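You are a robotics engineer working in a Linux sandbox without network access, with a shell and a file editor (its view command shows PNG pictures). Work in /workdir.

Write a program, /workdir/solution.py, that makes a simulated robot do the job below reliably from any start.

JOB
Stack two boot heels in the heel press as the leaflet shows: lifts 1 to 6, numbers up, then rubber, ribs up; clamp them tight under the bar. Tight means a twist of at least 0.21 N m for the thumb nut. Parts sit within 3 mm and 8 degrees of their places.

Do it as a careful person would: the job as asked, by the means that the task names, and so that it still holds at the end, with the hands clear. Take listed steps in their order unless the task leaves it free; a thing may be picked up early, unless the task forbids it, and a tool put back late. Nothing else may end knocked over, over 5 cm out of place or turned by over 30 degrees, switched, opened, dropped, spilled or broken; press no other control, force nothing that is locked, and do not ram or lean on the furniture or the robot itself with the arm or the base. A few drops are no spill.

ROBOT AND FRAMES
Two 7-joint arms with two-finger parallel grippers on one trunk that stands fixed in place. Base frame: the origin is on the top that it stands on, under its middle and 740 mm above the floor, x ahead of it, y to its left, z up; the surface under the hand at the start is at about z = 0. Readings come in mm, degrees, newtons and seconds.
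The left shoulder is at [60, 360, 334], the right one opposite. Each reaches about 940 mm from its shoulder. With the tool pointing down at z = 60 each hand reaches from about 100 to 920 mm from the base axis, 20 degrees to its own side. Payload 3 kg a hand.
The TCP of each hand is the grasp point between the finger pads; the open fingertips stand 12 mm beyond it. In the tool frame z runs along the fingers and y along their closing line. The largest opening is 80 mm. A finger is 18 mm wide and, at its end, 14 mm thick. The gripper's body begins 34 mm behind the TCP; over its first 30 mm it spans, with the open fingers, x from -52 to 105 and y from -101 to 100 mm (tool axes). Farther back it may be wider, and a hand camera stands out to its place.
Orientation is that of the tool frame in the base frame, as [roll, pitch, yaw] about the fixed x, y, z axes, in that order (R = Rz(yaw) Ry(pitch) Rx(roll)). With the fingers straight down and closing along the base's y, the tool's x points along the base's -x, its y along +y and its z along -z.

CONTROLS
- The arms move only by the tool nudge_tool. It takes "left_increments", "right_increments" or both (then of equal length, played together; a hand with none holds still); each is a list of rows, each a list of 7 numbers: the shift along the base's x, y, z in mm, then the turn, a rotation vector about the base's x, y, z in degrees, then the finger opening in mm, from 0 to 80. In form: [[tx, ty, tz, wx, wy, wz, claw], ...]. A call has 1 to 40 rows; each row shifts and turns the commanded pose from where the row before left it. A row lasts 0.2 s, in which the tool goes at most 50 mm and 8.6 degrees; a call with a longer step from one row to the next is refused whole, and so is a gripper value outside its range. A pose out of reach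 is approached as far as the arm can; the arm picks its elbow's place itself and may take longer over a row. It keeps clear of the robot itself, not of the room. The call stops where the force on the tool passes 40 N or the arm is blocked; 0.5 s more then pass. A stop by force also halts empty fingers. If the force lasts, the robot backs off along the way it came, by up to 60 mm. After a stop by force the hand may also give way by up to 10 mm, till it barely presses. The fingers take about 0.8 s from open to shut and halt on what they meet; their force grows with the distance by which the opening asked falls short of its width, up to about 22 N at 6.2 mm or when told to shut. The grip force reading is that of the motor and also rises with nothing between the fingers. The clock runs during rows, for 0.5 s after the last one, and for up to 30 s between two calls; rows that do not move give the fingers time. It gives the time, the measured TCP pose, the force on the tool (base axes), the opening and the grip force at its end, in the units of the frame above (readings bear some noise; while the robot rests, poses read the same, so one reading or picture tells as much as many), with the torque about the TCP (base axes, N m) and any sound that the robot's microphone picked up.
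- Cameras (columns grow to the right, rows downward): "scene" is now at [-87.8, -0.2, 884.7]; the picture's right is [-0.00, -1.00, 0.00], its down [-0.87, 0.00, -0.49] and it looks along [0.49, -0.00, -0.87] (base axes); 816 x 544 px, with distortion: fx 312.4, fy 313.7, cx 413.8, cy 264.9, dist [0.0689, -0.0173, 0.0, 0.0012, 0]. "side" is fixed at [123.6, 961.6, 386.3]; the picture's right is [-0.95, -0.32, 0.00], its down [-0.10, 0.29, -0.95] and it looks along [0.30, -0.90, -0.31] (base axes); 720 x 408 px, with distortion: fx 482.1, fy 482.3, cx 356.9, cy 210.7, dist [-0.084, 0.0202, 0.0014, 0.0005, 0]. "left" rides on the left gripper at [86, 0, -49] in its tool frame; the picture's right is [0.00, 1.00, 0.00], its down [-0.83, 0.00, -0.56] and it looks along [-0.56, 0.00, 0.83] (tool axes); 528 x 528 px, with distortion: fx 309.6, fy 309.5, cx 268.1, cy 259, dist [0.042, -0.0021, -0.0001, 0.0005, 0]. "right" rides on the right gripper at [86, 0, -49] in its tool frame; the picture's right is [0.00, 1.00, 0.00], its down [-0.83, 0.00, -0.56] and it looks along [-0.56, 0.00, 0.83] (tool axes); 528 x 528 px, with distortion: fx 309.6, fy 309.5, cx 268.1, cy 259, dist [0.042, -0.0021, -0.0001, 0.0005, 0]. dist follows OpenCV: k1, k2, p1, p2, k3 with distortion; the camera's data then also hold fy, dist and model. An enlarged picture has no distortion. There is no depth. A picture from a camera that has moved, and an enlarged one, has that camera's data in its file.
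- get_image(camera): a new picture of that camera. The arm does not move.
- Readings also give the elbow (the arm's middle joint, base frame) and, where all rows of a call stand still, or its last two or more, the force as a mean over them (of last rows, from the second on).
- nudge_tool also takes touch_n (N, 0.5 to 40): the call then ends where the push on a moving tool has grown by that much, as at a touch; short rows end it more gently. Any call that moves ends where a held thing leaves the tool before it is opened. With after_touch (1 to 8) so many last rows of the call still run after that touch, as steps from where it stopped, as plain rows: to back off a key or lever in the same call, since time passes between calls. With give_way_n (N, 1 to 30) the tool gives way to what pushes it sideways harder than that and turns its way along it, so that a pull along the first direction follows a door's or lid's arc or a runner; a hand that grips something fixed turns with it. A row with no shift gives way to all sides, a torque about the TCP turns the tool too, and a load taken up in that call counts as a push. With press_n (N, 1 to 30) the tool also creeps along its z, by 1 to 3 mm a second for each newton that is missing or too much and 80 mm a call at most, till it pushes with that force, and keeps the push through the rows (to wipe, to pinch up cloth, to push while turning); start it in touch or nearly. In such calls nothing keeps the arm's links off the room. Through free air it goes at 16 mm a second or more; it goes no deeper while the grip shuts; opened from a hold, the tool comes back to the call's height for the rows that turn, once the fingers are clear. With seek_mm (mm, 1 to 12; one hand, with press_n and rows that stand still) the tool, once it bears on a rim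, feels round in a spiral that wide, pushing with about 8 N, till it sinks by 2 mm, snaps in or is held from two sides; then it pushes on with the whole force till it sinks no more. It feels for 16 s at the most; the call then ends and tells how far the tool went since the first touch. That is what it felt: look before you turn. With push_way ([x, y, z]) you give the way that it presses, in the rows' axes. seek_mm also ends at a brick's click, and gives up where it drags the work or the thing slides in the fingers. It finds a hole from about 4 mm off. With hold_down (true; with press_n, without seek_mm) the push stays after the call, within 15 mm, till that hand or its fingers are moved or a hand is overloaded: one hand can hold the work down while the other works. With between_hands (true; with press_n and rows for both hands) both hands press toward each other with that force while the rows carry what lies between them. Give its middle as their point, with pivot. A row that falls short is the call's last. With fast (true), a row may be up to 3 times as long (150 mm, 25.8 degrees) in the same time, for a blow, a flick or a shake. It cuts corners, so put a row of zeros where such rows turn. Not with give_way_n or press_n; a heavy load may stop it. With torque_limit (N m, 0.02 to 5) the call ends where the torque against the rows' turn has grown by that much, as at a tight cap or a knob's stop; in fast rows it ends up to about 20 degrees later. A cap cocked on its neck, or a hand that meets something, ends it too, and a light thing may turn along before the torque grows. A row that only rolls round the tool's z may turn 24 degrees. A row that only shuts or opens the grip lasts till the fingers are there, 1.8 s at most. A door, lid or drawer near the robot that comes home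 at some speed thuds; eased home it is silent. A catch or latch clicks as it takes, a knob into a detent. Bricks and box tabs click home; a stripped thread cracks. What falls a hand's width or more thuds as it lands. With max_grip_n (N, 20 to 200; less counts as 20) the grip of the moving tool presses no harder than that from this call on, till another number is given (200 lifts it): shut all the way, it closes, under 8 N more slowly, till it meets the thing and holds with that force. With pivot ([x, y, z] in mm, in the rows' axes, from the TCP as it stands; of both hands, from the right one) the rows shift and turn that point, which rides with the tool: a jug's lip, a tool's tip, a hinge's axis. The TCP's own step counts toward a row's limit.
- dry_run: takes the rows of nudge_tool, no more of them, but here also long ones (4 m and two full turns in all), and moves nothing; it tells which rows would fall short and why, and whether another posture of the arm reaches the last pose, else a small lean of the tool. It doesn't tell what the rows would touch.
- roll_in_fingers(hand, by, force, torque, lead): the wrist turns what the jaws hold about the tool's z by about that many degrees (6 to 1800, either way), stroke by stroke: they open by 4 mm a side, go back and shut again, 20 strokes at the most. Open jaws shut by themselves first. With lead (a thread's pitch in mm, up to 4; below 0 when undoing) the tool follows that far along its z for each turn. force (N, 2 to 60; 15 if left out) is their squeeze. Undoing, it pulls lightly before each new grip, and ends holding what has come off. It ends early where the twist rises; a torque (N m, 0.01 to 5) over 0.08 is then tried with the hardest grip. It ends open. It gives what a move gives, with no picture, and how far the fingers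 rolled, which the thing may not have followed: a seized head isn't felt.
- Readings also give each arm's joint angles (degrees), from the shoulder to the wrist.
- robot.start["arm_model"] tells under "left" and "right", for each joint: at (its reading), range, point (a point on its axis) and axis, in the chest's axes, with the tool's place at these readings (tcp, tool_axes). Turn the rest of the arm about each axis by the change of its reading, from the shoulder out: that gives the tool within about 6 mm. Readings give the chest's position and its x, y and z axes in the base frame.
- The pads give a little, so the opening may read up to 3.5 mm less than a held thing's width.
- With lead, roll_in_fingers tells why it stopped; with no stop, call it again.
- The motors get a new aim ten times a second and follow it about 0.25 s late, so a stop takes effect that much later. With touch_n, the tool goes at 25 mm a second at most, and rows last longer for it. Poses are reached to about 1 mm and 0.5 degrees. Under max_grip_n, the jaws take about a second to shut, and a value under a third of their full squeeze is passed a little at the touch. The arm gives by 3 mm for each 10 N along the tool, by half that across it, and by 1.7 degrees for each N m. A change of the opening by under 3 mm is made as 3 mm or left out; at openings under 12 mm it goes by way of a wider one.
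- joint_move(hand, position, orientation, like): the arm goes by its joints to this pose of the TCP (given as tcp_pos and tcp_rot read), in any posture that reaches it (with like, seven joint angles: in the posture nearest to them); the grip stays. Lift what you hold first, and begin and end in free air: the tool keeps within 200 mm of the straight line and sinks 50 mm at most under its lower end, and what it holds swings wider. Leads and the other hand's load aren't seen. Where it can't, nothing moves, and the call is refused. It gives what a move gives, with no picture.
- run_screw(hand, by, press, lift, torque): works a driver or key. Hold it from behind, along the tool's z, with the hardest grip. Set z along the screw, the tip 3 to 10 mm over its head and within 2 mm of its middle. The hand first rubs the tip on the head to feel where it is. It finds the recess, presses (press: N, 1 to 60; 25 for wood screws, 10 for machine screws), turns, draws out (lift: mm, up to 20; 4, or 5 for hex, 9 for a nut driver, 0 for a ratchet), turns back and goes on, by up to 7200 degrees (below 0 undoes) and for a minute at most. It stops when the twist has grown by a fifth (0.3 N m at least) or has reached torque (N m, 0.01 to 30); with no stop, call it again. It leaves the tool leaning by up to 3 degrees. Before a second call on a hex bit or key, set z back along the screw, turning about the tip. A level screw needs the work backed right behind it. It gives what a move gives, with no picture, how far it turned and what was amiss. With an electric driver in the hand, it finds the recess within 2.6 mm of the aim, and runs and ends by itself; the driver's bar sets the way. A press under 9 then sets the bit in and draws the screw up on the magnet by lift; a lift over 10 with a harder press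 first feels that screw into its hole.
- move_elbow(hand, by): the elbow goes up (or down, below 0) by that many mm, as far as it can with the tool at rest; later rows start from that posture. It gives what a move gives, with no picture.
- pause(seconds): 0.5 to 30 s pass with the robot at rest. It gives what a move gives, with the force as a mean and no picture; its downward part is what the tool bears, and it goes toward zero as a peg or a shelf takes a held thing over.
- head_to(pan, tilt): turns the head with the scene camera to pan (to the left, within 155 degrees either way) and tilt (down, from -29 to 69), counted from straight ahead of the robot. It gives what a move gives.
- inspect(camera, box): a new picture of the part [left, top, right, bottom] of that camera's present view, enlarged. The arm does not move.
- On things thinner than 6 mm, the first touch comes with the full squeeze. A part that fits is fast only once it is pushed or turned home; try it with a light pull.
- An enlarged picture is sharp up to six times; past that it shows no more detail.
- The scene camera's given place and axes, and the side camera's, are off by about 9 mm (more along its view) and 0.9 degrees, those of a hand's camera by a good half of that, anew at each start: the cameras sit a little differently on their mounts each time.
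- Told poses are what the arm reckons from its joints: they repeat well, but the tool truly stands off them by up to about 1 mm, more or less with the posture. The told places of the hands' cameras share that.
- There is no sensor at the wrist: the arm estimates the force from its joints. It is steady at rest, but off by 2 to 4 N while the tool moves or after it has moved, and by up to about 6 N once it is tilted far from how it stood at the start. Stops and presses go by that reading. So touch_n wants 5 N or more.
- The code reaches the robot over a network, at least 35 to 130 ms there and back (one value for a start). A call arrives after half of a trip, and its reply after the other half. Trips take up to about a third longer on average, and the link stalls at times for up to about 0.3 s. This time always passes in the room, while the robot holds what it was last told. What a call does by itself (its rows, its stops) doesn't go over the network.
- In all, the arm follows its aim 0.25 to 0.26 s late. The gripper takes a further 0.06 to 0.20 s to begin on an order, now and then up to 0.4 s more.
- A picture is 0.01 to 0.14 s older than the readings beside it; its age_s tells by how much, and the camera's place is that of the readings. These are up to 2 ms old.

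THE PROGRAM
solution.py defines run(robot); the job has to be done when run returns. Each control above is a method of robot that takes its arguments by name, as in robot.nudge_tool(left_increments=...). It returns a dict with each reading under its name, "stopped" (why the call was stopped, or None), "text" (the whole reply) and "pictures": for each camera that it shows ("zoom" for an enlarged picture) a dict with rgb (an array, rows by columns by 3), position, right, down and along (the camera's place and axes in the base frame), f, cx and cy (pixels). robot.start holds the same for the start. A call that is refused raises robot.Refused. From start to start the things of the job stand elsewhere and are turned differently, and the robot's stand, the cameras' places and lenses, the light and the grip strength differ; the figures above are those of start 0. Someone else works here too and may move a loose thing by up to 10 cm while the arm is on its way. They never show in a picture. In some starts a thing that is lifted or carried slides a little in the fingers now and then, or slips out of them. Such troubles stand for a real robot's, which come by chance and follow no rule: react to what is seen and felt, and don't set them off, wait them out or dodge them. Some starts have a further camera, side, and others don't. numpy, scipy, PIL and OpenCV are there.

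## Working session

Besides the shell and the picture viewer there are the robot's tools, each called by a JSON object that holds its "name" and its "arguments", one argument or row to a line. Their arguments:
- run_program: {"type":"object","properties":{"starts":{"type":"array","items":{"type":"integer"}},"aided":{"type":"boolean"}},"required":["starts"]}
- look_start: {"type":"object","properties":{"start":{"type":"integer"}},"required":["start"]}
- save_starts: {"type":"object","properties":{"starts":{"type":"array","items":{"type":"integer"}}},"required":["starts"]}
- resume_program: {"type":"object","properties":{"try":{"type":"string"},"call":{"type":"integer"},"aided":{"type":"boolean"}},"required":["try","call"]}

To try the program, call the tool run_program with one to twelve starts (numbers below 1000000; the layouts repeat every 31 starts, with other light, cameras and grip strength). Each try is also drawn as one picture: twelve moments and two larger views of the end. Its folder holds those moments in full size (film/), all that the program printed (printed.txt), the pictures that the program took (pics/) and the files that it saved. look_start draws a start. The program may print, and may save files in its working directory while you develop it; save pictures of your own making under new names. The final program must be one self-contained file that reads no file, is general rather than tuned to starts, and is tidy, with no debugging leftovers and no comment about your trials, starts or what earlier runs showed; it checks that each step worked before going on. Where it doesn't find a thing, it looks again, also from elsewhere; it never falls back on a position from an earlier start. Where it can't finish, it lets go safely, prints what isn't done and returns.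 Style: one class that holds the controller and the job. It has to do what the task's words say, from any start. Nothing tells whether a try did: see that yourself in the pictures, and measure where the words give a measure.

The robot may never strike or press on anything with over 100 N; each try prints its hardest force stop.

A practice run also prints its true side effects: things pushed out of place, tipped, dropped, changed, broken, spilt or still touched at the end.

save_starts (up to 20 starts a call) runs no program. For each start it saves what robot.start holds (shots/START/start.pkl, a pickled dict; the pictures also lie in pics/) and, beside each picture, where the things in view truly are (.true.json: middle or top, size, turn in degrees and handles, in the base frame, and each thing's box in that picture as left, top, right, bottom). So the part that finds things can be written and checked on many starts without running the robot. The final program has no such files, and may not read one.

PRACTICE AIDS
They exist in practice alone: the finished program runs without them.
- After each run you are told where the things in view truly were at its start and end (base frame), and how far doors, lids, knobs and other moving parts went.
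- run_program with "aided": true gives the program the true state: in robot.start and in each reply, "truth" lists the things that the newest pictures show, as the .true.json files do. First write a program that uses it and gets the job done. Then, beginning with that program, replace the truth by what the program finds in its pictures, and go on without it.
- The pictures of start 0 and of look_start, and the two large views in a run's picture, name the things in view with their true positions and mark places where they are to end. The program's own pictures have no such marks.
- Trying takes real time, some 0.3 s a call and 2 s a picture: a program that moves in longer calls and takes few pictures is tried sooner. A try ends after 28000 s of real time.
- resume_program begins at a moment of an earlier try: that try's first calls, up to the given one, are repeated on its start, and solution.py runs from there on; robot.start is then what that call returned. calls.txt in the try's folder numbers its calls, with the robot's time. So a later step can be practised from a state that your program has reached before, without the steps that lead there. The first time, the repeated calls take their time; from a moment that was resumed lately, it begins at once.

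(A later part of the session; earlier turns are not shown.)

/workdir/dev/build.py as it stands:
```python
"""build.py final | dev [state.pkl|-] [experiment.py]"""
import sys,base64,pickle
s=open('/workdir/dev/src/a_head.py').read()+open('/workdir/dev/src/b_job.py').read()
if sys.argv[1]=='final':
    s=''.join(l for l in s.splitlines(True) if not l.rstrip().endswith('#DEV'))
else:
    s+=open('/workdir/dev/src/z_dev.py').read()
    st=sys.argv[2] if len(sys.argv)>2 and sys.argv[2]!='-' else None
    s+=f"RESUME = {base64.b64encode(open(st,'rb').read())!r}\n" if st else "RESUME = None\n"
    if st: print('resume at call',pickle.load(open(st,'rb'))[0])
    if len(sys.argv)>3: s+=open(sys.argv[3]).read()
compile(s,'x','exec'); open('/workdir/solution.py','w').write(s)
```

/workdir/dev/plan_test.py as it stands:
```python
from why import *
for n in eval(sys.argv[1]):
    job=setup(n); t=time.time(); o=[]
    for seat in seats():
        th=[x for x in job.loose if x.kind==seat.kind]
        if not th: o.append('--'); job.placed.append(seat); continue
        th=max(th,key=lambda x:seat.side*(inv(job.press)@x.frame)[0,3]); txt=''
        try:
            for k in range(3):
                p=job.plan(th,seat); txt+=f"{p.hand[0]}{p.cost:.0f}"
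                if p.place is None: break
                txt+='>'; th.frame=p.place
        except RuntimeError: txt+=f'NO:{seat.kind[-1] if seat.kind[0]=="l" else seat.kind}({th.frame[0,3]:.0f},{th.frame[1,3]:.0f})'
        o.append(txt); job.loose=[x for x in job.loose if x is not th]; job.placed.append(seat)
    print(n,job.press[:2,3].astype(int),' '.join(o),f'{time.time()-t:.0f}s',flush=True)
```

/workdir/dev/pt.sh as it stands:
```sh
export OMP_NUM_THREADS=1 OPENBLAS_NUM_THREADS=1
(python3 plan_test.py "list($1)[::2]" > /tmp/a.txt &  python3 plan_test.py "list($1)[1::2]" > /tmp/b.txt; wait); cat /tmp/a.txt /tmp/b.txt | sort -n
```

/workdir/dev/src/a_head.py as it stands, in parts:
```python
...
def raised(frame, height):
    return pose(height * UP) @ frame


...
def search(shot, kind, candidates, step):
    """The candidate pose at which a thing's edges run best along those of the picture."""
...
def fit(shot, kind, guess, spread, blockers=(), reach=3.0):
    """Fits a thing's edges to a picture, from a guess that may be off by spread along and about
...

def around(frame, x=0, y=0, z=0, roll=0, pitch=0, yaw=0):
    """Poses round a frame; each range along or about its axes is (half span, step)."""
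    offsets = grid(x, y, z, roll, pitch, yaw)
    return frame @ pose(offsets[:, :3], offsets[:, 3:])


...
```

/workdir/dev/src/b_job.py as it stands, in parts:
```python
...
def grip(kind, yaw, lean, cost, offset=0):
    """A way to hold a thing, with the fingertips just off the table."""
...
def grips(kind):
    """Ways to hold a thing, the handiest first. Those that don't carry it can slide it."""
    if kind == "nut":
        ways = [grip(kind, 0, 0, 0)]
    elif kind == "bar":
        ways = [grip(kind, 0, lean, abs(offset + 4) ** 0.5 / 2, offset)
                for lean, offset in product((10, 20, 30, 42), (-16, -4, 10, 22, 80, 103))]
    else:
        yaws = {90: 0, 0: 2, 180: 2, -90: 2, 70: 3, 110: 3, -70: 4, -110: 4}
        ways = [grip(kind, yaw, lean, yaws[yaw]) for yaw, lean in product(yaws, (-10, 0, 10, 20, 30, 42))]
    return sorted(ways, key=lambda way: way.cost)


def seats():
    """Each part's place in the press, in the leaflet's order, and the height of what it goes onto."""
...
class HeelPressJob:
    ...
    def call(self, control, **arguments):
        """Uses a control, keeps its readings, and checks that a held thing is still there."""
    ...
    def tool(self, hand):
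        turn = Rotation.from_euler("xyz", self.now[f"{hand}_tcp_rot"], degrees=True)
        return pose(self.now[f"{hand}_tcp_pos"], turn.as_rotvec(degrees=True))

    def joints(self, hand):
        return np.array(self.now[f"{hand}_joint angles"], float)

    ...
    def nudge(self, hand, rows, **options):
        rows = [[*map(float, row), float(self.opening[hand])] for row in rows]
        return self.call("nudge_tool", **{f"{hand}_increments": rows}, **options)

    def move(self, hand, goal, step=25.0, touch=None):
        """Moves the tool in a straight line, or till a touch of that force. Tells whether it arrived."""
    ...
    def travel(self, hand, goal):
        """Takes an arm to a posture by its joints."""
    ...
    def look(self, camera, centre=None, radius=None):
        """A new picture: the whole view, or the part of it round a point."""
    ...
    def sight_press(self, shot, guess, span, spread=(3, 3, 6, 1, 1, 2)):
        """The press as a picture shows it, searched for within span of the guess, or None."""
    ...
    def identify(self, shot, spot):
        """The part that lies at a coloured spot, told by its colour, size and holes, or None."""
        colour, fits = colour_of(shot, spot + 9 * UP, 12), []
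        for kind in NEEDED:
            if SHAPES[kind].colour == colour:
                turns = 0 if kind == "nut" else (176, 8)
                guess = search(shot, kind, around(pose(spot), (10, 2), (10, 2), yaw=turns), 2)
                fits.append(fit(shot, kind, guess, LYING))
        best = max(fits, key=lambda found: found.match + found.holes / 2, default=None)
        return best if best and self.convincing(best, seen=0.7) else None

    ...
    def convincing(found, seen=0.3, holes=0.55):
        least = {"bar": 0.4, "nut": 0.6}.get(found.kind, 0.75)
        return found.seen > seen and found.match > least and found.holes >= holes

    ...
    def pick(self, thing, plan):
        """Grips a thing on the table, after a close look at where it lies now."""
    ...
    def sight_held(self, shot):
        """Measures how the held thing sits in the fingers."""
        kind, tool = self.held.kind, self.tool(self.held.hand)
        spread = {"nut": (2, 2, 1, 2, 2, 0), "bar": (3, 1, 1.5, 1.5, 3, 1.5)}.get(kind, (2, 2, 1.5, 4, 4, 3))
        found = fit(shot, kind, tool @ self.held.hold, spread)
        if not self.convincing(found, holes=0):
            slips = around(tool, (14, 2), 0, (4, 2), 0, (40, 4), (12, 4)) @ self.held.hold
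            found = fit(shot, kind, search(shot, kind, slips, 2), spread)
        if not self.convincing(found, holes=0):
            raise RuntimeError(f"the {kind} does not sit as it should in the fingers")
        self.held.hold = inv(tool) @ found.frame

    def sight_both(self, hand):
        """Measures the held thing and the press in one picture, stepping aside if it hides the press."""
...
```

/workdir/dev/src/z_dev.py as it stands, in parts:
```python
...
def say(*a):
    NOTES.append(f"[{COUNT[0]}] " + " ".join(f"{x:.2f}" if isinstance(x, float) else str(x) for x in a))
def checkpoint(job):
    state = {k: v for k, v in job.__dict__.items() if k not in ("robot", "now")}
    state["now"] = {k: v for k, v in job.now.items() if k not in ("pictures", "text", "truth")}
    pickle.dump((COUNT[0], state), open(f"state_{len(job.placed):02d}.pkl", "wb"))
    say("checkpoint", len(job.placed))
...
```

```bash
cd /workdir/dev; sed -i 's/product(yaws, (-10, 0, 10, 20, 30, 42))/product(yaws, (-20, -10, 0, 10, 20, 30, 40, 50))/' src/b_job.py; time bash pt.sh "[5,11,12,13,14,15,16,17]"; python3 why.py 17 499 356 pick; python3 why.py 19 360 316 pick;
```

```text
5 [226 108] r3 NO:1(184,382) l2 l2 l2 l2 l2 r10 r6 l3 l2 r4 l2 l3 r1 r4 r1 8s
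11 [198  68] r5 r23 l9 r3 l4 l5 r3 r10 r2 r2 l2 r4 l2 r6 r5>r2 r3 r1 18s
12 [261  97] r4 l8 l4 l3 l3 l4 r3 r13 l2 r2 r2 r2 l2 r3 l22>r3 l1 r1 12s
13 [246 100] r4 l11>r2 r3 r2 l2 l3 r2 r3 l2 r2 l2 r2 l2 r2 l5>r1 r1 r1 8s
14 [220  89] l5 l7 r3 l3 l6 l5 r2 NO:4(177,255) r2 r3 r2 r5 l2 r7 r1 r1 r1 12s
15 [223 104] l5 NO:1(170,295) l4 r2 l3 l3 r2 r2 r2 l3 r7 r3 r2 r2 r2 l2 r1 8s
16 [257  98] r2 l7 l3 r3 l2 l3 r2 NO:4(133,224) r2 r2 r2 r2 r2 r2 l5>r1 l1 r1 9s
17 [221 312] r5 l10 r2 l5 r2 l1>r2 r4 l5 r4 l6 r3 l1>r3 r4 NO:rubber(499,356) NO:bar(341,279) r1 l15 23s
[ 221.  312.    0.   -0.   -0. -103.] [565. 262.   4.]
rubber [499. 356.   0.   0.   0. -86.]
  90  20  pick gap  -8 b16 stop 51 L s0 r33   s0 r45    R noIK     noIK     | 42.0 [ 0. -0.]
  90  10  pick gap  -8 b16 stop 15 L s0 r61   s0 r105   R noIK     noIK     | 42.0 [ 0. -0.]
  90  30  pick gap -30 b0  stop120 L sinf r3  sinf r-18 R noIK     noIK     | 42.0 [ 0. -0.]
   0  20  pick gap -11 b0  stop 36 L s0 r81   s0 r140   R noIK     s3 r111  | 44.0 [ 0. -0.]
 180  20  pick gap -11 b0  stop 30 L s0 r85   s0 r146   R noIK     noIK     | 44.0 [-0. -0.]
 -90  20  pick gap  -8 b16 stop 15 L s1 r88   s2 o84    R noIK     s0 m52   | 42.0 [0. 0.]
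  90   0  pick gap  -8 b16 stop 18 L s0 r87   s0 r149   R noIK     noIK     | 42.0 [ 0. -0.]
  90  40  pick gap -34 b0  stop120 L sinf r-38sinf r-56 R noIK     noIK     | 42.0 [ 0. -0.]
  70  20  pick gap  -8 b16 stop 27 L s0 r36   s0 r50    R noIK     noIK     | 46.0 [ 2. -1.]
 110  20  pick gap  -8 b16 stop 15 L s0 r37   s0 r56    R noIK     noIK     | 46.0 [-2. -1.]
   0  10  pick gap -11 b0  stop 33 L s0 r86   s0 r147   R noIK     s4 r147  | 44.0 [ 0. -0.]
   0  30  pick gap -11 b0  stop 39 L s1 r74   s0 r132   R s2 r74   s1 m69   | 44.0 [ 0. -0.]
 180  10  pick gap -11 b0  stop 30 L s0 r87   s0 r150   R noIK     noIK     | 44.0 [-0. -0.]
 180  30  pick gap -11 b0  stop 33 L s1 r79   s0 r145   R noIK     noIK     | 44.0 [-0. -0.]
 -90  10  pick gap  -8 b16 stop 15 L s0 r108  s1 o150   R noIK     noIK     | 42.0 [0. 0.]
 -90  30  pick gap  -8 b16 stop 15 L s5 r89   s6 o75    R s1 r65   s0 m36   | 42.0 [0. 0.]
  90 -10  pick gap  -8 b16 stop 15 L s0 r108  s1 o150   R noIK     noIK     | 42.0 [ 0. -0.]
  90  50  pick gap -46 b0  stop120 L sinf r-56sinf r-60 R noIK     noIK     | 42.0 [ 0. -0.]
 -70  20  pick gap  -8 b16 stop 15 L s1 r91   s2 o89    R s1 m77   s0 m50   | 46.0 [-2. -1.]
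-110  20  pick gap  -8 b16 stop 15 L s1 r82   s2 o180   R noIK     noIK     | 46.0 [ 2. -1.]
  70  10  pick gap  -8 b16 stop 15 L s0 r63   s0 r107   R noIK     noIK     | 46.0 [ 2. -1.]
  70  30  pick gap -25 b0  stop120 L s5 r7    sinf r-11 R noIK     noIK     | 46.0 [ 2. -1.]
 110  10  pick gap  -8 b16 stop 15 L s0 r63   s0 r108   R noIK     noIK     | 46.0 [-2. -1.]
 110  30  pick gap -22 b0  stop120 L s4 r9    sinf r-1  R noIK     noIK     | 46.0 [-2. -1.]
   0   0  pick gap -11 b0  stop 30 L s0 r87   s0 r149   R noIK     noIK     | 44.0 [ 0. -0.]
   0  40  pick gap -15 b0  stop 48 L s1 r65   s0 r122   R s1 r65   s0 r122  | 44.0 [ 0. -0.]
 180   0  pick gap -11 b0  stop 30 L s0 r87   s0 r149   R noIK     noIK     | 44.0 [-0. -0.]
 180  40  pick gap -13 b0  stop 39 L s1 r71   s0 r155   R noIK     noIK     | 44.0 [-0. -0.]
 -90   0  pick gap -12 b0  stop 30 L s0 r87   s0 r149   R noIK     noIK     | 42.0 [0. 0.]
 -90  40  pick gap  -8 b16 stop 15 L s8 r50   s9 o35    R s0 r40   s1 m45   | 42.0 [0. 0.]
  90 -20  pick gap  -8 b16 stop 15 L s1 r88   s2 o84    R noIK     s0 m49   | 42.0 [ 0. -0.]
 -70  10  pick gap  -8 b16 stop 15 L s0 r108  s0 o140   R noIK     s0 m85   | 46.0 [-2. -1.]
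 -70  30  pick gap  -8 b16 stop 15 L s4 r89   s3 o89    R s0 r57   s0 m48   | 46.0 [-2. -1.]
-110  10  pick gap  -8 b16 stop 15 L s0 r108  s3 o79    R noIK     noIK     | 46.0 [ 2. -1.]
-110  30  pick gap  -8 b16 stop 15 L s4 r89   s3 o143   R noIK     noIK     | 46.0 [ 2. -1.]
  70   0  pick gap  -8 b16 stop 18 L s0 r88   s0 r149   R noIK     noIK     | 46.0 [ 2. -1.]
  70  40  pick gap -30 b0  stop120 L sinf r-31sinf r-56 R noIK     noIK     | 46.0 [ 2. -1.]
 110   0  pick gap  -8 b16 stop 18 L s0 r88   s0 r150   R noIK     noIK     | 46.0 [-2. -1.]
 110  40  pick gap -30 b0  stop120 L sinf r-27sinf r-56 R noIK     noIK     | 46.0 [-2. -1.]
   0 -10  pick gap -11 b0  stop 30 L s0 r87   s0 r150   R noIK     noIK     | 44.0 [ 0. -0.]
   0  50  pick gap -17 b0  stop 57 L s1 r50   s0 r109   R s1 r50   s1 r96   | 44.0 [ 0. -0.]
 180 -10  pick gap -11 b0  stop 33 L s0 r86   s2 r147   R noIK     s0 m111  | 44.0 [-0. -0.]
 180  50  pick gap -17 b1  stop 45 L s1 r50   s0 r159   R noIK     noIK     | 44.0 [-0. -0.]
 -90 -10  pick gap -18 b0  stop 87 L s0 r61   s0 r105   R noIK     noIK     | 42.0 [0. 0.]
 -90  50  pick gap  -8 b16 stop 15 L noIK     noIK      R s3 r25   s6 a6    | 42.0 [0. 0.]
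 -70   0  pick gap  -8 b16 stop 18 L s0 r88   s0 r150   R noIK     noIK     | 46.0 [-2. -1.]
 -70  40  pick gap  -8 b16 stop 15 L s4 r72   s5 o76    R s1 r36   s1 m45   | 46.0 [-2. -1.]
-110   0  pick gap  -8 b0  stop 21 L s0 r88   s0 r149   R noIK     noIK     | 46.0 [ 2. -1.]
-110  40  pick gap  -8 b16 stop 12 L s6 r72   s6 o92    R noIK     noIK     | 46.0 [ 2. -1.]
  70 -10  pick gap  -8 b16 stop 15 L s0 r108  s1 o167   R noIK     noIK     | 46.0 [ 2. -1.]
  70  50  pick gap -46 b0  stop120 L sinf r-56sinf r-60 R noIK     noIK     | 46.0 [ 2. -1.]
 110 -10  pick gap  -8 b16 stop 15 L s0 r108  s0 o140   R noIK     s0 m85   | 46.0 [-2. -1.]
 110  50  pick gap -46 b0  stop120 L sinf r-56sinf r-56 R noIK     noIK     | 46.0 [-2. -1.]
   0 -20  pick gap -11 b0  stop 30 L s0 r85   s0 r146   R noIK     noIK     | 44.0 [ 0. -0.]
 180 -20  pick gap -11 b0  stop 36 L s1 r81   s2 m98    R s1 r81   s0 m123  | 44.0 [-0. -0.]
 -90 -20  pick gap -18 b0  stop120 L s0 r33   s0 r45    R noIK     noIK     | 42.0 [0. 0.]
 -70 -10  pick gap -18 b0  stop 66 L s0 r63   s0 r108   R noIK     noIK     | 46.0 [-2. -1.]
 -70  50  pick gap  -8 b16 stop 15 L s4 r50   s9 o27    R s3 r24   s2 a83   | 46.0 [-2. -1.]
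-110 -10  pick gap -18 b0  stop 72 L s0 r63   s0 r107   R noIK     noIK     | 46.0 [ 2. -1.]
-110  50  pick gap  -8 b16 stop 12 L s7 r50   sinf o-9  R noIK     noIK     | 46.0 [ 2. -1.]
  70 -20  pick gap  -8 b16 stop 15 L s1 r84   s2 o180   R noIK     noIK     | 46.0 [ 2. -1.]
 110 -20  pick gap  -8 b16 stop 15 L s1 r91   s2 o89    R s1 m77   s0 m50   | 46.0 [-2. -1.]
 -70 -20  pick gap -18 b0  stop120 L s0 r37   s0 r56    R noIK     noIK     | 46.0 [-2. -1.]
-110 -20  pick gap -18 b0  stop120 L s0 r36   s0 r50    R noIK     noIK     | 46.0 [ 2. -1.]
[ 235.  293.    0.   -0.   -0. -104.] [530. 273.   4.]
bar [360. 316.   0.   0.   0. -82.]
   0  20  pick gap   2 b26 stop  3 L s1 r89   s1 o109   R s1 r66   s1 a167  |  pick gap  -9 b26 stop 24 L s2 r45   s4 o75    R noIK     noIK     | 34.0 [-4.  0.]
   0  10  pick gap  -2 b26 stop 12 L s2 r76   s2 o99    R s1 r75   s1 a147  |  pick gap  -6 b26 stop 18 L s2 r57   s6 m31    R s0 m42   s0 m38   | 34.0 [-4.  0.]
   0  30  pick gap   7 b24 stop  0 L s1 r89   s0 o130   R s1 m46   s1 m73   |  pick gap -11 b28 stop 27 L s2 r63   s3 o124   R noIK     noIK     | 34.0 [-4.  0.]
   0  20  pick gap  -3 b26 stop 12 L s1 r86   s2 o104   R s1 r62   s1 a161  |  pick gap  -5 b24 stop 21 L s2 r40   s4 o75    R s0 m39   noIK     | 34.0 [-16.   0.]
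   0  20  pick gap  10 b21 stop  0 L s1 r93   s1 o115   R s1 r72   s1 r166  |  pick gap -11 b26 stop 24 L s2 r72   s4 o75    R noIK     noIK     | 34.0 [10.  0.]
   0  20  pick gap  13 b23 stop  0 L s1 r98   s1 o120   R s1 r75   s1 r156  |  pick gap -11 b26 stop 21 L s2 r71   s4 o78    R noIK     noIK     | 34.0 [22.  0.]
   0  42  pick gap   5 b19 stop  0 L s1 r68   s0 o161   R s1 r57   s1 r177  |  pick gap -17 b26 stop 63 L s2 r53   s2 o139   R noIK     noIK     | 34.0 [-4.  0.]
   0  10  pick gap  -6 b26 stop 15 L s2 r74   s3 o90    R s1 r76   s1 a140  |  pick gap  -1 b26 stop 12 L s2 r56   s4 m66    R s0 m41   s0 m45   | 34.0 [-16.   0.]
   0  30  pick gap  -1 b26 stop  6 L s1 r89   s1 o125   R s1 m40   s1 m71   |  pick gap  -9 b24 stop 27 L s2 r64   s3 o122   R noIK     noIK     | 34.0 [-16.   0.]
   0  10  pick gap   6 b26 stop  0 L s2 r79   s2 o104   R s1 r76   s1 a156  |  pick gap -11 b26 stop 21 L s2 r62   s5 m32    R s0 m39   s0 m36   | 34.0 [10.  0.]
   0  30  pick gap  10 b21 stop  0 L s1 r89   s0 o137   R s1 m64   s0 m95   |  pick gap -14 b28 stop 27 L s2 r63   s3 o128   R noIK     noIK     | 34.0 [10.  0.]
   0  10  pick gap  12 b23 stop  0 L s1 r83   s2 o108   R s1 r79   s1 a162  |  pick gap -11 b28 stop 21 L s2 r66   s6 m30    R s0 m39   noIK     | 34.0 [22.  0.]
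   0  30  pick gap  13 b23 stop  0 L s1 r89   s0 o142   R s0 r73   s1 m99   |  pick gap -11 b28 stop 57 L s2 r64   s3 o133   R noIK     noIK     | 34.0 [22.  0.]
   0  42  pick gap   2 b24 stop  3 L s1 r68   s0 o156   R s1 r52   s1 r185  |  pick gap -14 b26 stop 54 L s2 r51   s2 o135   R noIK     noIK     | 34.0 [-16.   0.]
   0  20  pick gap  30 b21 stop  0 L s0 r88   s0 o146   R s1 m45   s1 m36   |  pick gap -10 b4  stop 42 L s2 r80   s3 o121   R noIK     noIK     | 34.0 [80.  0.]
   0  42  pick gap   9 b19 stop  0 L s1 r68   s0 o167   R s1 r63   s1 r171  |  pick gap -12 b28 stop 60 L s2 r57   s2 o143   R noIK     noIK     | 34.0 [10.  0.]
   0  20  pick gap  39 b10 stop  0 L s0 r91   s0 o155   R s1 m50   s1 m47   |  pick gap   6 b4  stop  0 L s2 r90   s2 o132   R noIK     noIK     | 34.0 [103.   0.]
   0  42  pick gap  13 b19 stop  0 L s0 r68   s0 r160   R s1 r68   s1 r160  |  pick gap -13 b4  stop 51 L s2 r61   s1 o148   R noIK     noIK     | 34.0 [22.  0.]
   0  10  pick gap  27 b21 stop  0 L s1 r97   s1 o129   R s1 r102  s2 r180  |  pick gap -12 b4  stop 45 L s2 r77   s5 m54    R noIK     noIK     | 34.0 [80.  0.]
   0  30  pick gap  32 b21 stop  0 L s0 r89   s0 o167   R s0 r89   s1 m159  |  pick gap  -8 b4  stop 21 L s2 r85   s2 o151   R noIK     noIK     | 34.0 [80.  0.]
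   0  10  pick gap  36 b21 stop  0 L s0 r91   s1 o138   R s1 r108  s2 r164  |  pick gap  -2 b4  stop 24 L s2 r83   s4 o74    R noIK     noIK     | 34.0 [103.   0.]
   0  30  pick gap  38 b10 stop  0 L s0 r89   s0 r166   R s0 r89   s1 r166  |  pick gap  11 b10 stop  0 L s2 r89   s1 o162   R noIK     noIK     | 34.0 [103.   0.]
   0  42  pick gap  28 b10 stop  0 L s0 r68   s0 r108   R s1 r68   s1 r108  |  pick gap   0 b4  stop  3 L s1 r68   s0 o176   R noIK     noIK     | 34.0 [80.  0.]
   0  42  pick gap  35 b10 stop  0 L s0 r68   s0 r89    R s1 r68   s1 r89   |  pick gap  11 b10 stop  0 L s1 r68   s0 r185   R noIK     noIK     | 34.0 [103.   0.]
real	0m57.937s
user	1m37.856s
sys	0m0.520s
```

```bash
cd /workdir/dev; cat brief.sh; python3 build.py dev ../runs/014_start0/state_07.pkl
```

```text
# key lines of a run's notes
for d in /workdir/runs/$1*; do echo "== $d"; grep -E "plan |TROUBLE|REFUSED|seated|thread " $d/notes.txt | cut -c1-${2:-150}; done
resume at call 187
```

{"name": "resume_program", "arguments": {
  "try": "014_start0",
  "call": 187
}}

```text
start 0: the program ran to its end; ended at 579 s after 183 calls; force stops 0; side effects: none; picture: runs/017_start0/film.png
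truly, at the start (base frame, mm): heel press middle [232.0, 97.0, 44.0], turned -98.0 degrees; heel lift middle [211.0, 397.0, 4.0], turned -77.0 degrees; heel lift middle [426.0, -219.0, 4.0], turned -65.0 degrees; heel lift middle [197.0, -75.0, 4.0], turned -110.0 degrees; heel lift middle [335.0, 277.0, 4.0], turned -100.0 degrees; heel lift middle [238.0, -172.0, 4.0], turned -104.0 degrees; heel lift middle [428.0, 360.0, 4.0], turned -75.0 degrees; heel lift middle [315.0, -86.0, 4.0], turned -101.0 degrees; heel lift middle [223.0, 281.0, 4.0], turned -90.0 degrees; heel lift middle [461.0, -7.0, 4.0], turned -114.0 degrees; heel lift middle [318.0, 409.0, 4.0], turned -97.0 degrees; heel lift middle [465.0, 262.0, 4.0], turned -106.0 degrees; heel lift middle [413.0, -136.0, 4.0], turned -79.0 degrees; rubber top piece middle [444.0, 185.0, 3.0], turned -88.0 degrees; rubber top piece middle [314.0, -169.0, 3.0], turned -101.0 degrees; clamp bar middle [356.0, 109.0, 6.0], turned -78.0 degrees
truly, at the end (base frame, mm): heel press middle [232.0, 97.0, 44.0], turned -98.0 degrees; heel lift middle [243.0, 139.0, 17.0], turned -98.0 degrees; heel lift middle [232.0, 55.0, 17.0], turned -98.0 degrees; heel lift middle [230.0, 56.0, 24.0], turned -97.0 degrees; heel lift middle [242.0, 138.0, 24.0], turned -98.0 degrees; heel lift middle [229.0, 56.0, 31.0], turned -97.0 degrees; heel lift middle [240.0, 139.0, 31.0], turned -98.0 degrees; heel lift middle [228.0, 56.0, 38.0], turned -97.0 degrees; heel lift middle [239.0, 139.0, 38.0], turned -98.0 degrees; heel lift middle [226.0, 56.0, 45.0], turned -98.0 degrees; heel lift middle [237.0, 140.0, 45.0], turned -98.0 degrees; heel lift middle [236.0, 139.0, 52.0], turned -97.0 degrees; heel lift middle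 [225.0, 56.0, 52.0], turned -98.0 degrees; rubber top piece middle [234.0, 139.0, 58.0], turned -98.0 degrees; rubber top piece middle [223.0, 56.0, 58.0], turned -99.0 degrees; clamp bar middle [227.0, 98.0, 67.0], turned 82.0 degrees
Trying again: the fingers did not close on the lift 4.
placed 15
calls 370 pictures 52 real 294
```

```bash
cd /workdir/dev; bash brief.sh 017; grep -n -B12 "TROUBLE" ../runs/017_start0/notes.txt | cut -c1-170; tail -32 ../runs/017_start0/notes.txt | cut -c1-170
```

```text
== /workdir/runs/017_start0
[187] plan lift 4 -1 [220.95 281.46] right 4.34 2 [320.  -83.2] [  19.   13. -109.]
[197] TROUBLE the fingers did not close on the lift 4
[208] plan lift 4 -1 [199.02 277.06] left 7.99 0 direct [ 39.  39. -84.]
[224] thread [0.46 0.02 1.08] 0.95 0.00
[227] seated lift 4 [ 0.21 -0.2   0.63] [-0.12  0.09  0.27] 1.00
[227] plan lift 5 1 [461.39  -4.88] left 1.34 0 direct [ 16.  16. -89.]
[242] thread [-0.06  0.1   0.01] 0.98 0.00
[245] seated lift 5 [-0.38  0.84 -0.49] [0.25 0.62 0.19] 0.99
[245] plan lift 5 -1 [316.02 411.11] left 2.67 0 direct [ 31.  31. -86.]
[261] thread [-0.01 -1.85  8.56] 0.57 0.00
[266] thread [ 0.28  2.92 17.52] 0.58 0.00
[272] thread [ 0.09 -0.21  0.27] 0.97 0.00
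[275] seated lift 5 [-0.25 -1.16  3.38] [-0.66 -0.18  0.23] 1.00
[275] plan lift 6 1 [ 414.1  -134.53] left 1.45 0 direct [ 16.  16. -89.]
[290] thread [0.33 0.26 0.11] 0.97 0.00
[293] seated lift 6 [-0.37  0.41 -0.06] [0.04 0.19 0.13] 0.99
[293] plan lift 6 -1 [464.15 263.88] right 1.94 0 direct [ 16.  16. -89.]
[312] thread [-0.3  -0.15  0.69] 0.98 0.00
[315] seated lift 6 [-0.23 -0.12  1.25] [-0.07  0.    0.04] 0.96
[315] plan rubber 1 [ 315.51 -167.56] right 1.57 0 direct [ 16.  16. -89.]
[330] thread [-0.67 -0.24 -0.07] 0.96 0.00
[333] seated rubber [ 0.39 -0.32 -1.65] [ 1.86 -0.09 -0.66] 0.91
[333] plan rubber -1 [442.97 186.55] right 1.18 0 direct [ 16.  16. -89.]
[348] thread [-0.05 -0.07  0.32] 0.97 0.00
[351] seated rubber [-0.28 -1.2  -0.17] [ 2.06 -0.12  0.43] 0.95
[351] plan bar 0 [355.37 110.01] right 0.39 0 direct [ 0. 20.  0.]
[367] thread [-0.24 -0.18  0.65] 0.97 0.00
[370] seated bar [-0.03  0.07  0.09] [ 0.53 -0.02 -0.15] 0.93
1-[187] checkpoint 7
2-[187] plan lift 4 -1 [220.95 281.46] right 4.34 2 [320.  -83.2] [  19.   13. -109.]
3-[188]     joint l t314 [388.4 190.4 181.2] q [ 42 -11 -22 155  22  46   9] [-2.  0.  2. -0.  1.  0. -1.] F [-0.8 -1.9 -1.3] w 56.60 
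4-[189]     joint l t316 [309.8 767.8 281.1] q [  8 -10 -68 130   2  62 -22] [-2.  2.  2. -0.  2.  0. -2.] F [ 1.  -1.3 -0.9] w 56.60 
5-[190]     joint r t319 [ 574.1 -479.1  379.2] q [-27 -10  15 125  -6  57  -6] [-1. -0.  1.  0.  0. -0. -0.] F [-0.6 -0.7  0.7] w 65.50 
6-[191]     joint r t322 [445.8  21.3 302.5] q [ 32   4  14 117  -7  65  17] [-0. -0.  0.  0.  0. -0.  0.] F [ 1.   0.3 -0.8] w 65.50 
7-[192]     joint r t324 [259.8 297.9 131.9] q [59 46 15 79  5 69 48] [-0. -0.  0.  0. -1. -0.  0.] F [-0.8  1.3 -0.6] w 65.50 
8-[193]     nudge r t326 [236.3 288.3  60.6] q [60 50 15 84  5 60 47]  F [-1.1  0.5 -0.8] w 61.30 
9-[194]   fit#0 lift 4 at [222. 281.   0.] d [ 0.5  1.1  0.   0.   0.  -0.3] seen 1.00 match 0.99 holes 1.00
10-[195]     nudge r t328 [228.9 285.3  36. ] q [60 52 15 85  4 57 47]  F [-1.2  0.1  0.4] w 61.30 
11-[196]     nudge r t330 [221.9 282.9  16.1] q [61 54 15 85  4 55 47]  F [ 1.   0.8 -0.4] w 61.30 
12-[197]     nudge r t332 [223.9 284.5  20.7] q [60 53 14 86  4 55 48]  F [3.  1.7 9.2] w 0.00 
13:[197] TROUBLE the fingers did not close on the lift 4
[349]     nudge r t549 [233.5 139.4  75.3] q [ 53  26  13 125  24  38  53]  F [ 0.5  2.  -0.4] w 50.10 
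[350]     nudge r t551 [233.  139.4 135.4] q [ 53  18  14 126  23  45  55]  F [ 0.8  0.4 -2.1] w 50.10 
[351]   fit#46 press at [232.9  97.1  -0.6] d [-0.1  0.1 -0.1  0.  -0.  -0.2] seen 0.51 match 0.80 holes 0.00
[351]   fit#46 rubber at [233.  139.7  55.2] d [-0.3 -1.2 -0.2  2.1 -0.1  0.4] seen 1.00 match 0.95 holes 0.81
[351] seated rubber [-0.28 -1.2  -0.17] [ 2.06 -0.12  0.43] 0.95
[351] checkpoint 14
[351] plan bar 0 [355.37 110.01] right 0.39 0 direct [ 0. 20.  0.]
[352]     joint r t553 [363.6  72.2 133. ] q [ 37  14  18 138  36  18  98] [ 1. -0. -0.  0. -0. -0.  0.] F [ 0.7  2.7 -0.8] w 50.10 
[353]     nudge r t555 [358.1  98.4  60.9] q [ 39  28  19 133  38   9  96]  F [-1.1 -0.3 -0.5] w 40.90 
[354]   fit#47 bar at [355.  109.1   0. ] d [ 0.8 -0.6  0.  -0.  -0.   0.2] seen 0.92 match 0.93 holes 0.92
[355]     nudge r t557 [355.6 105.7  35.8] q [ 39  32  20 130  38   6  95]  F [ 0.2  1.  -1.4] w 40.90 
[356]     nudge r t559 [353.7 113.1  15.9] q [ 40  36  20 128  38   4  95]  F [ 0.8  0.7 -0.9] w 40.90 
[357]     nudge r t560 [353.6 113.1  16.1] q [ 40  36  20 128  38   5  95]  F [ 1.1  0.9 -1.1] w 33.90 
[358]     nudge r t563 [362.8  70.8 135.6] q [ 38  13  17 139  36  18  98]  F [-0.4  0.3 -3.1] w 33.90 
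[359]     joint r t566 [204.5  83.2 131.9] q [ 62  11   7 136  14  46  27] [-1. -0.  1.  0. -0. -0.  0.] F [ 0.2  0.5 -3.3] w 33.90 
[360]     joint r t567 [226.8  93.7 134.2] q [ 67  17   4 126  -6  57  -8] [-3. -0.  3.  0. -1. -0.  1.] F [-0.9  1.7 -2.2] w 33.90 
[361]     nudge r t568 [226.7  93.6 134.6] q [ 67  17   4 126  -6  57  -8]  F [-0.6  1.6 -2.2] w 33.90 
[362]   fit#48 bar at [226.3  98.2 118.7] d [ 0.3  0.4  0.3 -0.2 -0.8  0.1] seen 0.55 match 0.95 holes 1.00
[362]   fit#48 press at [232.   97.5  -0.7] d [-0.3 -0.9 -0.1 -0.   0.  -0.4] seen 0.14 match 0.93 holes 0.00
[363]     nudge r t570 [226.3  93.9 114.1] q [ 67  20   4 125  -6  56  -7]  F [ 0.3  1.6 -4.1] w 33.90 
[364]   fit#49 bar at [226.1  98.3  97.7] d [ 0.1 -0.1 -0.5 -0.   0.4  0. ] seen 0.57 match 0.96 holes 0.92
[364]   fit#49 press at [231.7  97.6  -0.5] d [-0.  -0.3  0.1  0.   0.   0.2] seen 0.28 match 0.94 holes 0.00
[365]     nudge r t571 [226.4  93.5 109.3] q [ 67  20   4 126  -6  55  -7]  F [-0.3  1.6 -2.8] w 33.90 
[366]     nudge r t575 [226.1  93.5  78.5] q [ 67  24   4 125  -7  51  -6]  F [ 0.6  0.4 -2. ] w 33.90 
[367]   fit#50 bar at [225.9  97.8  62.3] d [-0.3 -0.1  0.2  0.   0.2 -0. ] seen 0.57 match 0.97 holes 0.77
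[367] thread [-0.24 -0.18  0.65] 0.97 0.00
[368]     nudge r t577 [226.1  93.5  78.5] q [ 67  24   4 125  -7  51  -6]  F [0.9 0.5 0.2] w 40.90 
[369]     nudge r t578 [226.   93.5 135.8] q [ 66  17   5 125  -6  58  -7]  F [0.1 3.6 0.6] w 40.90 
[370]   fit#51 press at [231.8  97.3  -0. ] d [ 0.2  0.1  0.5  0.   0.  -0. ] seen 0.40 match 0.94 holes 0.00
[370]   fit#51 bar at [225.9  98.1  62.1] d [-0.   0.1  0.1  0.5 -0.  -0.1] seen 1.00 match 0.93 holes 0.62
[370] seated bar [-0.03  0.07  0.09] [ 0.53 -0.02 -0.15] 0.93
[370] checkpoint 15
```

View /workdir/runs/017_start0/film.png

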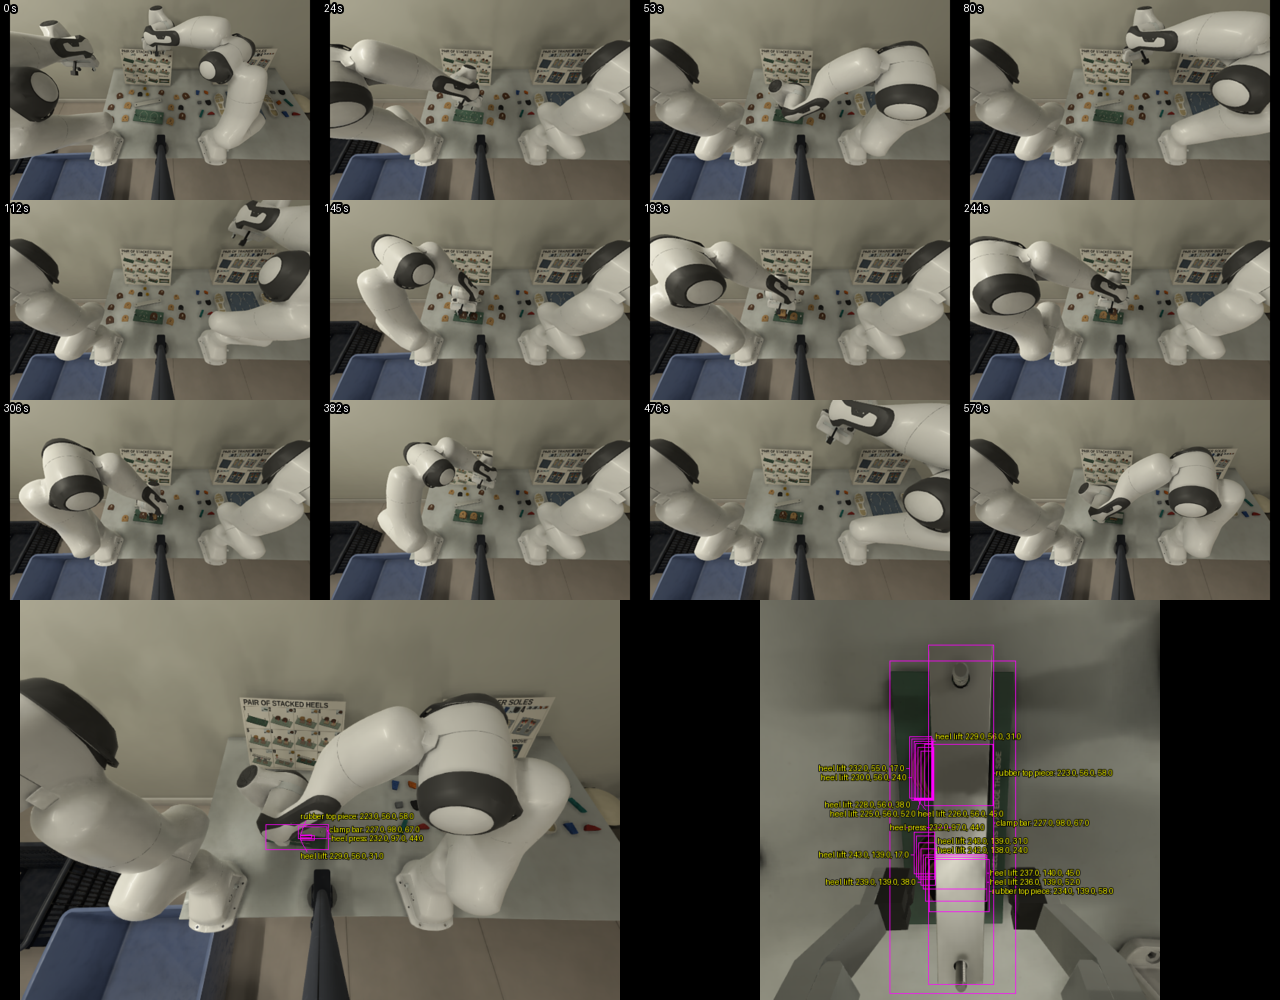

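```bash
cd /workdir/dev; sed -n '/^\[245\] plan/,/^\[275\] seated/p' ../runs/017_start0/notes.txt | cut -c1-190; cat show.py
```

```text
[245] plan lift 5 -1 [316.02 411.11] left 2.67 0 direct [ 31.  31. -86.]
[246]     joint l t407 [413.9 400.7 133.7] q [  1  11  -5 136  -6  72  -6] [ 2. -0. -2.  0.  0.  0. -0.] F [-2.   0.8 -3.7] w 54.30 
[247]     nudge l t409 [352.9 406.5  60.9] q [  1  16  -5 147  -7  57  -6]  F [-2.9 -0.3 -0.3] w 54.30 
[248]   fit#18 lift 5 at [318.7 408.9  -0. ] d [-0.1  0.9 -0.   0.   0.   1.4] seen 1.00 match 0.93 holes 0.92
[249]     nudge l t410 [335.  406.1  36.7] q [  0  18  -5 149  -8  52  -5]  F [-1.3 -0.5 -0.4] w 54.30 
[250]     nudge l t413 [318.4 408.5  16.3] q [  0  21  -6 151  -8  48  -5]  F [-2.1  0.9 -2.2] w 54.30 
[251]     nudge l t414 [318.5 408.4  16.4] q [  0  21  -6 151  -8  48  -5]  F [-2.   0.9 -2.3] w 46.50 
[252]     nudge l t417 [417.8 398.  134.6] q [  1  12  -4 135  -6  73  -6]  F [-1.3 -0.3 -1.6] w 46.50 
[253]     joint l t419 [236.  138.2 133.2] q [ 22  -2  18 155  23  64  16] [-18.  -0.  18.   0.   0.   0.  -0.] F [-1.7 -0.7 -1.4] w 46.50 
[254]     nudge l t420 [236.5 138.3 133.2] q [ 22  -2  18 155  23  64  16]  F [-2.  -0.9 -1.5] w 46.50 
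[255]   fit#19 lift 5 at [236.3 138.1 117.1] d [ 0.8 -0.3  0.3  1.   0.2 -0.1] seen 1.00 match 0.97 holes 0.92
[255]   fit#19 press at [233.2  97.7  -0.5] d [-1.2  1.1 -0.5  0.   0.  -0. ] seen 0.34 match 0.90 holes 0.00
[256]     nudge l t421 [237.7 139.3  86.4] q [ 22   8  18 154  22  56  14]  F [-0.2 -0.1  0.1] w 46.50 
[257]   fit#20 lift 5 at [235.6 139.4  71.4] d [-0.1 -1.7  1.1  6.3  0.7  0.3] seen 0.99 match 0.84 holes 0.19
[257]   fit#20 press at [233.   97.4  -0.5] d [ 0.4 -0.2  0.   0.   0.   0. ] seen 0.24 match 0.90 holes 0.00
[258]     nudge l t423 [240.8 139.1  79.1] q [ 21  14  16 149  22  62  13]  F [-1.6 -0.1 -1.9] w 46.50 
[259]     nudge l t425 [239.9 139.1  69.6] q [ 21  16  16 149  21  60  13]  F [-4.2 -1.5 -0.8] w 46.20 stopped in row 7 (left hand): the force on the tool changed by as much as was asked; th
[260]     nudge l t427 [239.2 139.4  64.8] q [ 21  16  16 149  22  59  12]  F [-3.6  0.7 -3.3] w 46.20 stopped in row 5 (left hand): the force on the tool changed by as much as was asked; th
[261]   fit#21 lift 5 at [234.7 139.2  49.8] d [ 0.3 -0.8 -0.3 -0.2 -0.  -0. ] seen 0.98 match 0.57 holes 0.15
[261] thread [-0.01 -1.85  8.56] 0.57 0.00
[262]     nudge l t428 [244.  139.1  85.2] q [ 20  13  16 149  21  63  12]  F [-1.4 -0.3 -3.2] w 46.20 
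[263]   fit#22 lift 5 at [241.2 138.6  69.1] d [  0.4   1.   -1.4 -10.2  -0.7   0.1] seen 0.99 match 0.91 holes 0.96
[263]   fit#22 press at [233.2  97.2  -0.4] d [ 0.2  0.2  0.  -0.   0.   0. ] seen 0.24 match 0.92 holes 0.00
[264]     nudge l t430 [240.2 139.9  81.2] q [ 23   7  18 155  22  52  14]  F [-1.6  0.5 -0.7] w 46.20 
[265]     nudge l t431 [240.2 138.9  75.4] q [ 23   8  18 155  22  51  14]  F [-1.2 -0.1 -2.1] w 46.50 stopped in row 6 (left hand): the force on the tool changed by as much as was asked; th
[266]   fit#23 lift 5 at [239.3 138.5  58.8] d [ 0.  -0.9 -0.3 -0.2 -0.   0.1] seen 1.00 match 0.58 holes 0.08
[266] thread [ 0.28  2.92 17.52] 0.58 0.00
[267]     nudge l t433 [237.1 140.   86.9] q [ 23   6  18 156  23  53  14]  F [-3.2 -0.5 -1.5] w 46.50 
[268]   fit#24 lift 5 at [236.5 139.7  70.3] d [-0.2 -0.6 -0.3 -5.7 -0.3  0.1] seen 1.00 match 0.95 holes 0.88
[268]   fit#24 press at [233.   97.3  -0.5] d [-0.1 -0.2 -0.1  0.   0.   0. ] seen 0.24 match 0.89 holes 0.00
[269]     nudge l t434 [235.4 140.1  81.4] q [ 24   4  19 159  23  46  16]  F [-1.7 -0.1 -2.7] w 46.50 
[270]     nudge l t437 [235.9 139.5  65.3] q [ 24   7  19 159  23  43  16]  F [-2.1 -1.  -1.2] w 46.50 stopped in row 11 (left hand): the force on the tool changed by as much as was asked; t
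[271]     nudge l t439 [235.8 139.4  58.3] q [ 24   9  19 158  23  42  15]  F [-0.5  1.3 -1.5] w 46.50 
[272]   fit#25 lift 5 at [237.4 138.9  42. ] d [ 0.1  0.4  0.2 -0.1 -0.   0. ] seen 1.00 match 0.97 holes 0.77
[272] thread [ 0.09 -0.21  0.27] 0.97 0.00
[273]     nudge l t440 [236.  140.6  58.5] q [ 24   9  19 159  23  41  15]  F [-0.6  0.9 -0.6] w 54.30 
[274]     nudge l t442 [235.5 140.3 134.6] q [ 24  -8  19 160  24  57  16]  F [-0.8 -0.4 -1.3] w 54.30 
[275]   fit#26 press at [233.2  97.1  -0.5] d [ 0.1  0.2 -0.   0.   0.  -0.1] seen 0.46 match 0.89 holes 0.00
[275]   fit#26 lift 5 at [236.3 139.3  44.9] d [-0.2 -1.2  3.4 -0.7 -0.2  0.2] seen 1.00 match 1.00 holes 0.69
[275] seated lift 5 [-0.25 -1.16  3.38] [-0.66 -0.18  0.23] 1.00
from lib import *
L=load(sys.argv[1]); idx=eval(sys.argv[2]); cols=int(sys.argv[3]) if len(sys.argv)>3 else 3; size=int(sys.argv[4]) if len(sys.argv)>4 else 500
plain=len(sys.argv)>5
ims=[]
for i in idx:
    s=logshot(L[i]); ims.append(draw(s,[] if plain else [(f['kind'],f['frame']) for f in L[i]['fits']],k=1 if size<600 else 2,gain=min(2,200/np.percentile(s.image,90))))
mont(ims,'/tmp/m.png',cols,size,list(idx))
```

```bash
cd /workdir/dev; python3 show.py 017 "[19,20,22,24]" 2 640
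```

```text
(no output)
```

View /tmp/m.png

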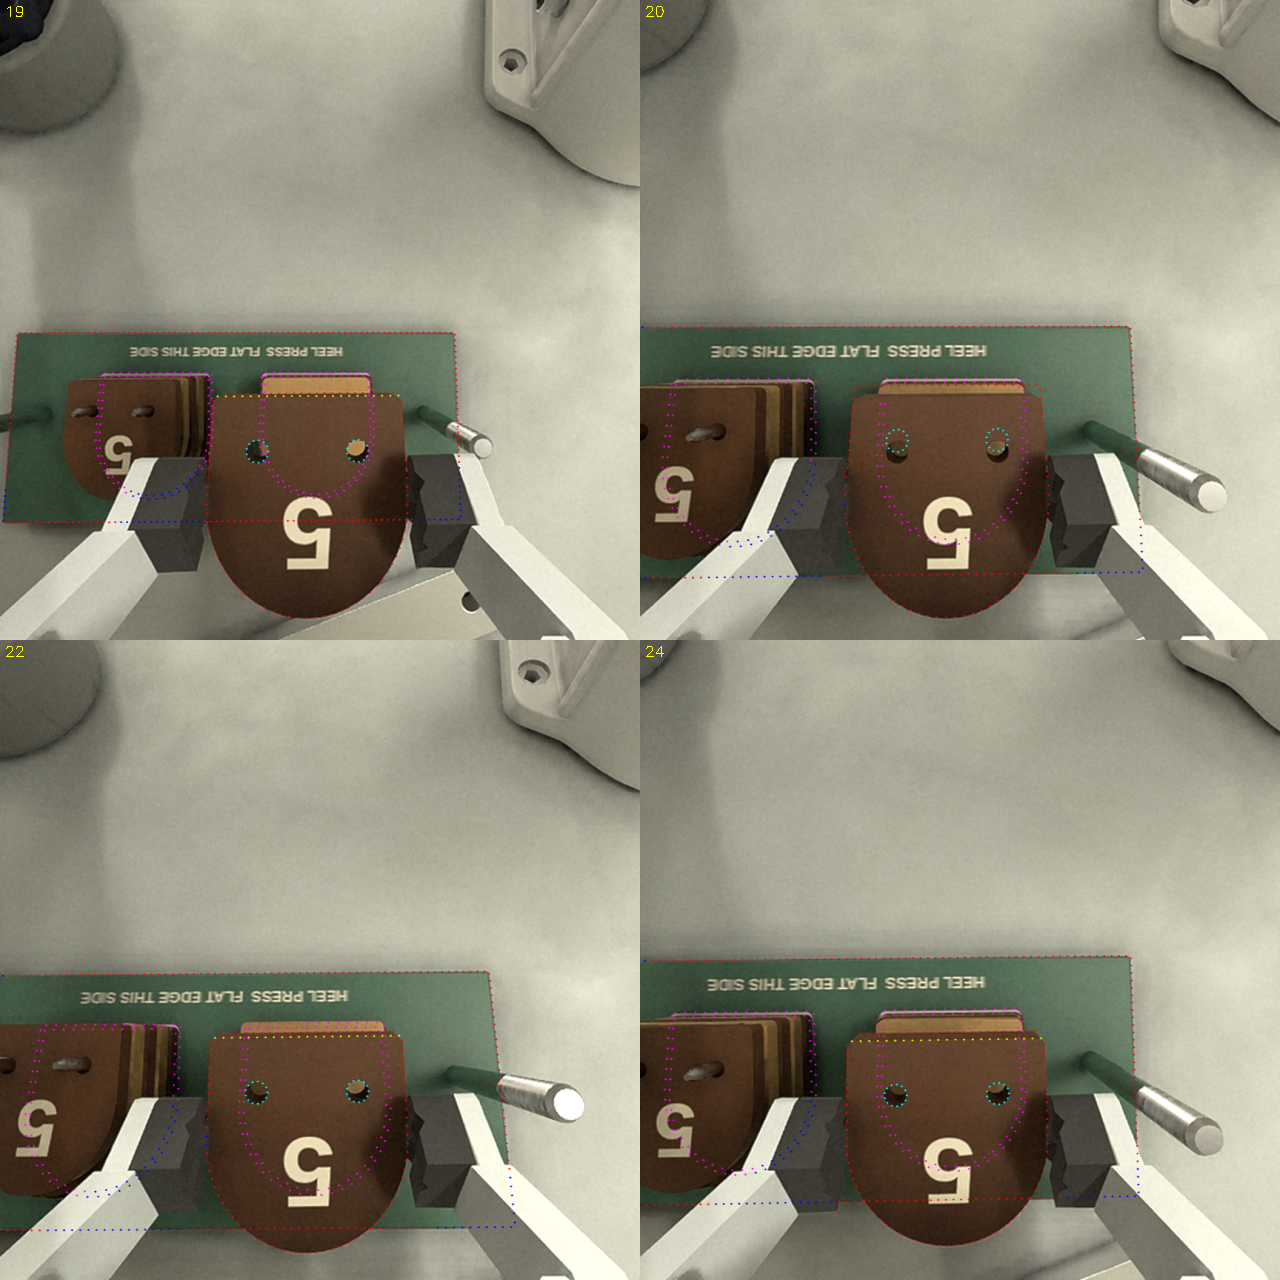

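```bash
cd /workdir/dev; python3 - <<'E'
b=open('src/b_job.py').read()
old=b[b.index('        kind, tool = self.held.kind, self.tool(self.held.hand)\n'):b.index('        if not self.convincing(found, holes=0):\n            raise RuntimeError(f"the {kind} does not sit')]
new='''        kind, tool = self.held.kind, self.tool(self.held.hand)
        spread = {"nut": (2, 2, 1, 2, 2, 0), "bar": (3, 1, 1.5, 1.5, 3, 1.5)}.get(kind, (2, 2, 1.5, 4, 4, 3))
        found = fit(shot, kind, tool @ self.held.hold, np.divide(spread, (2, 2, 3, 6, 6, 2)), reach=2)
        if merit(found) < 1.3:
            slips = around(tool, (14, 2), 0, (4, 2), 0, (40, 4), (12, 4)) @ self.held.hold
            for guess in (found.frame, search(shot, kind, slips, 2)):
                other = fit(shot, kind, guess, spread)
                found = other if merit(other) > merit(found) + 0.08 else found
'''
b=b.replace(old,new)
b=b.replace("key=lambda found: found.match + found.holes / 2, default=None","key=merit, default=None")
b=b.replace("yaws = {90: 0, 0: 2, 180: 2, -90: 2, 70: 3, 110: 3, -70: 4, -110: 4}","yaws = {90: 0, 0: 2, 180: 2, -90: 2}")
open('src/b_job.py','w').write(b)
a=open('src/a_head.py').read()
a=a.replace('''def around(frame''','''def merit(found):
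    return found.match + found.holes / 2


def around(frame''')
open('src/a_head.py','w').write(a)
E
cat > e3.py <<'E'
def EXPERIMENT(job):
    seat=list(seats())[15]
    things=[t for t in job.loose if t.kind=="nut"]; say("nuts",[t.frame[:2,3] for t in things])
    thing=max(things,key=lambda thing: seat.side*(inv(job.press)@thing.frame)[0,3])
    plan=job.plan(thing,seat); hand=plan.hand; say("plan",hand,plan.cost)
    job.pick(thing,plan)
    target=inv(job.press)@plan.put.low@inv(plan.grip.tool)
    job.travel(hand,plan.put.joints[plan.parking]); job.nudge(hand,np.zeros((1,6))); job.sight_both(hand)
    def tool_for(h): return raised(job.press@target,h-target[2,3])@inv(job.held.hold)
    job.move(hand,tool_for(99)); shot=job.look(hand); job.sight_held(shot)
    seen=job.sight_press(shot,job.press,0,(1,1,.5,0,0,.3))
    if seen is not None: job.press=seen
    job.move(hand,tool_for(92),step=3); job.look(hand,job.tool(hand)[:3,3],50)
    job.__dict__["x"]=(hand,tool_for(74)); checkpoint(job)
    job.move(hand,tool_for(73),step=1,touch=7)
    say("nut at",(inv(job.press)@job.tool(hand)@job.held.hold)[:3,3]); job.look(hand,job.tool(hand)[:3,3],50)
    job.held=None
    for i in range(2):
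        r=job.call("roll_in_fingers",hand=hand,by=720,force=15,torque=0.3,lead=1.25); say(r["text"][:900])
        job.look(hand,job.tool(hand)[:3,3],50)
E
python3 build.py dev ../runs/017_start0/state_15.pkl e3.py
```

```text
resume at call 370
```

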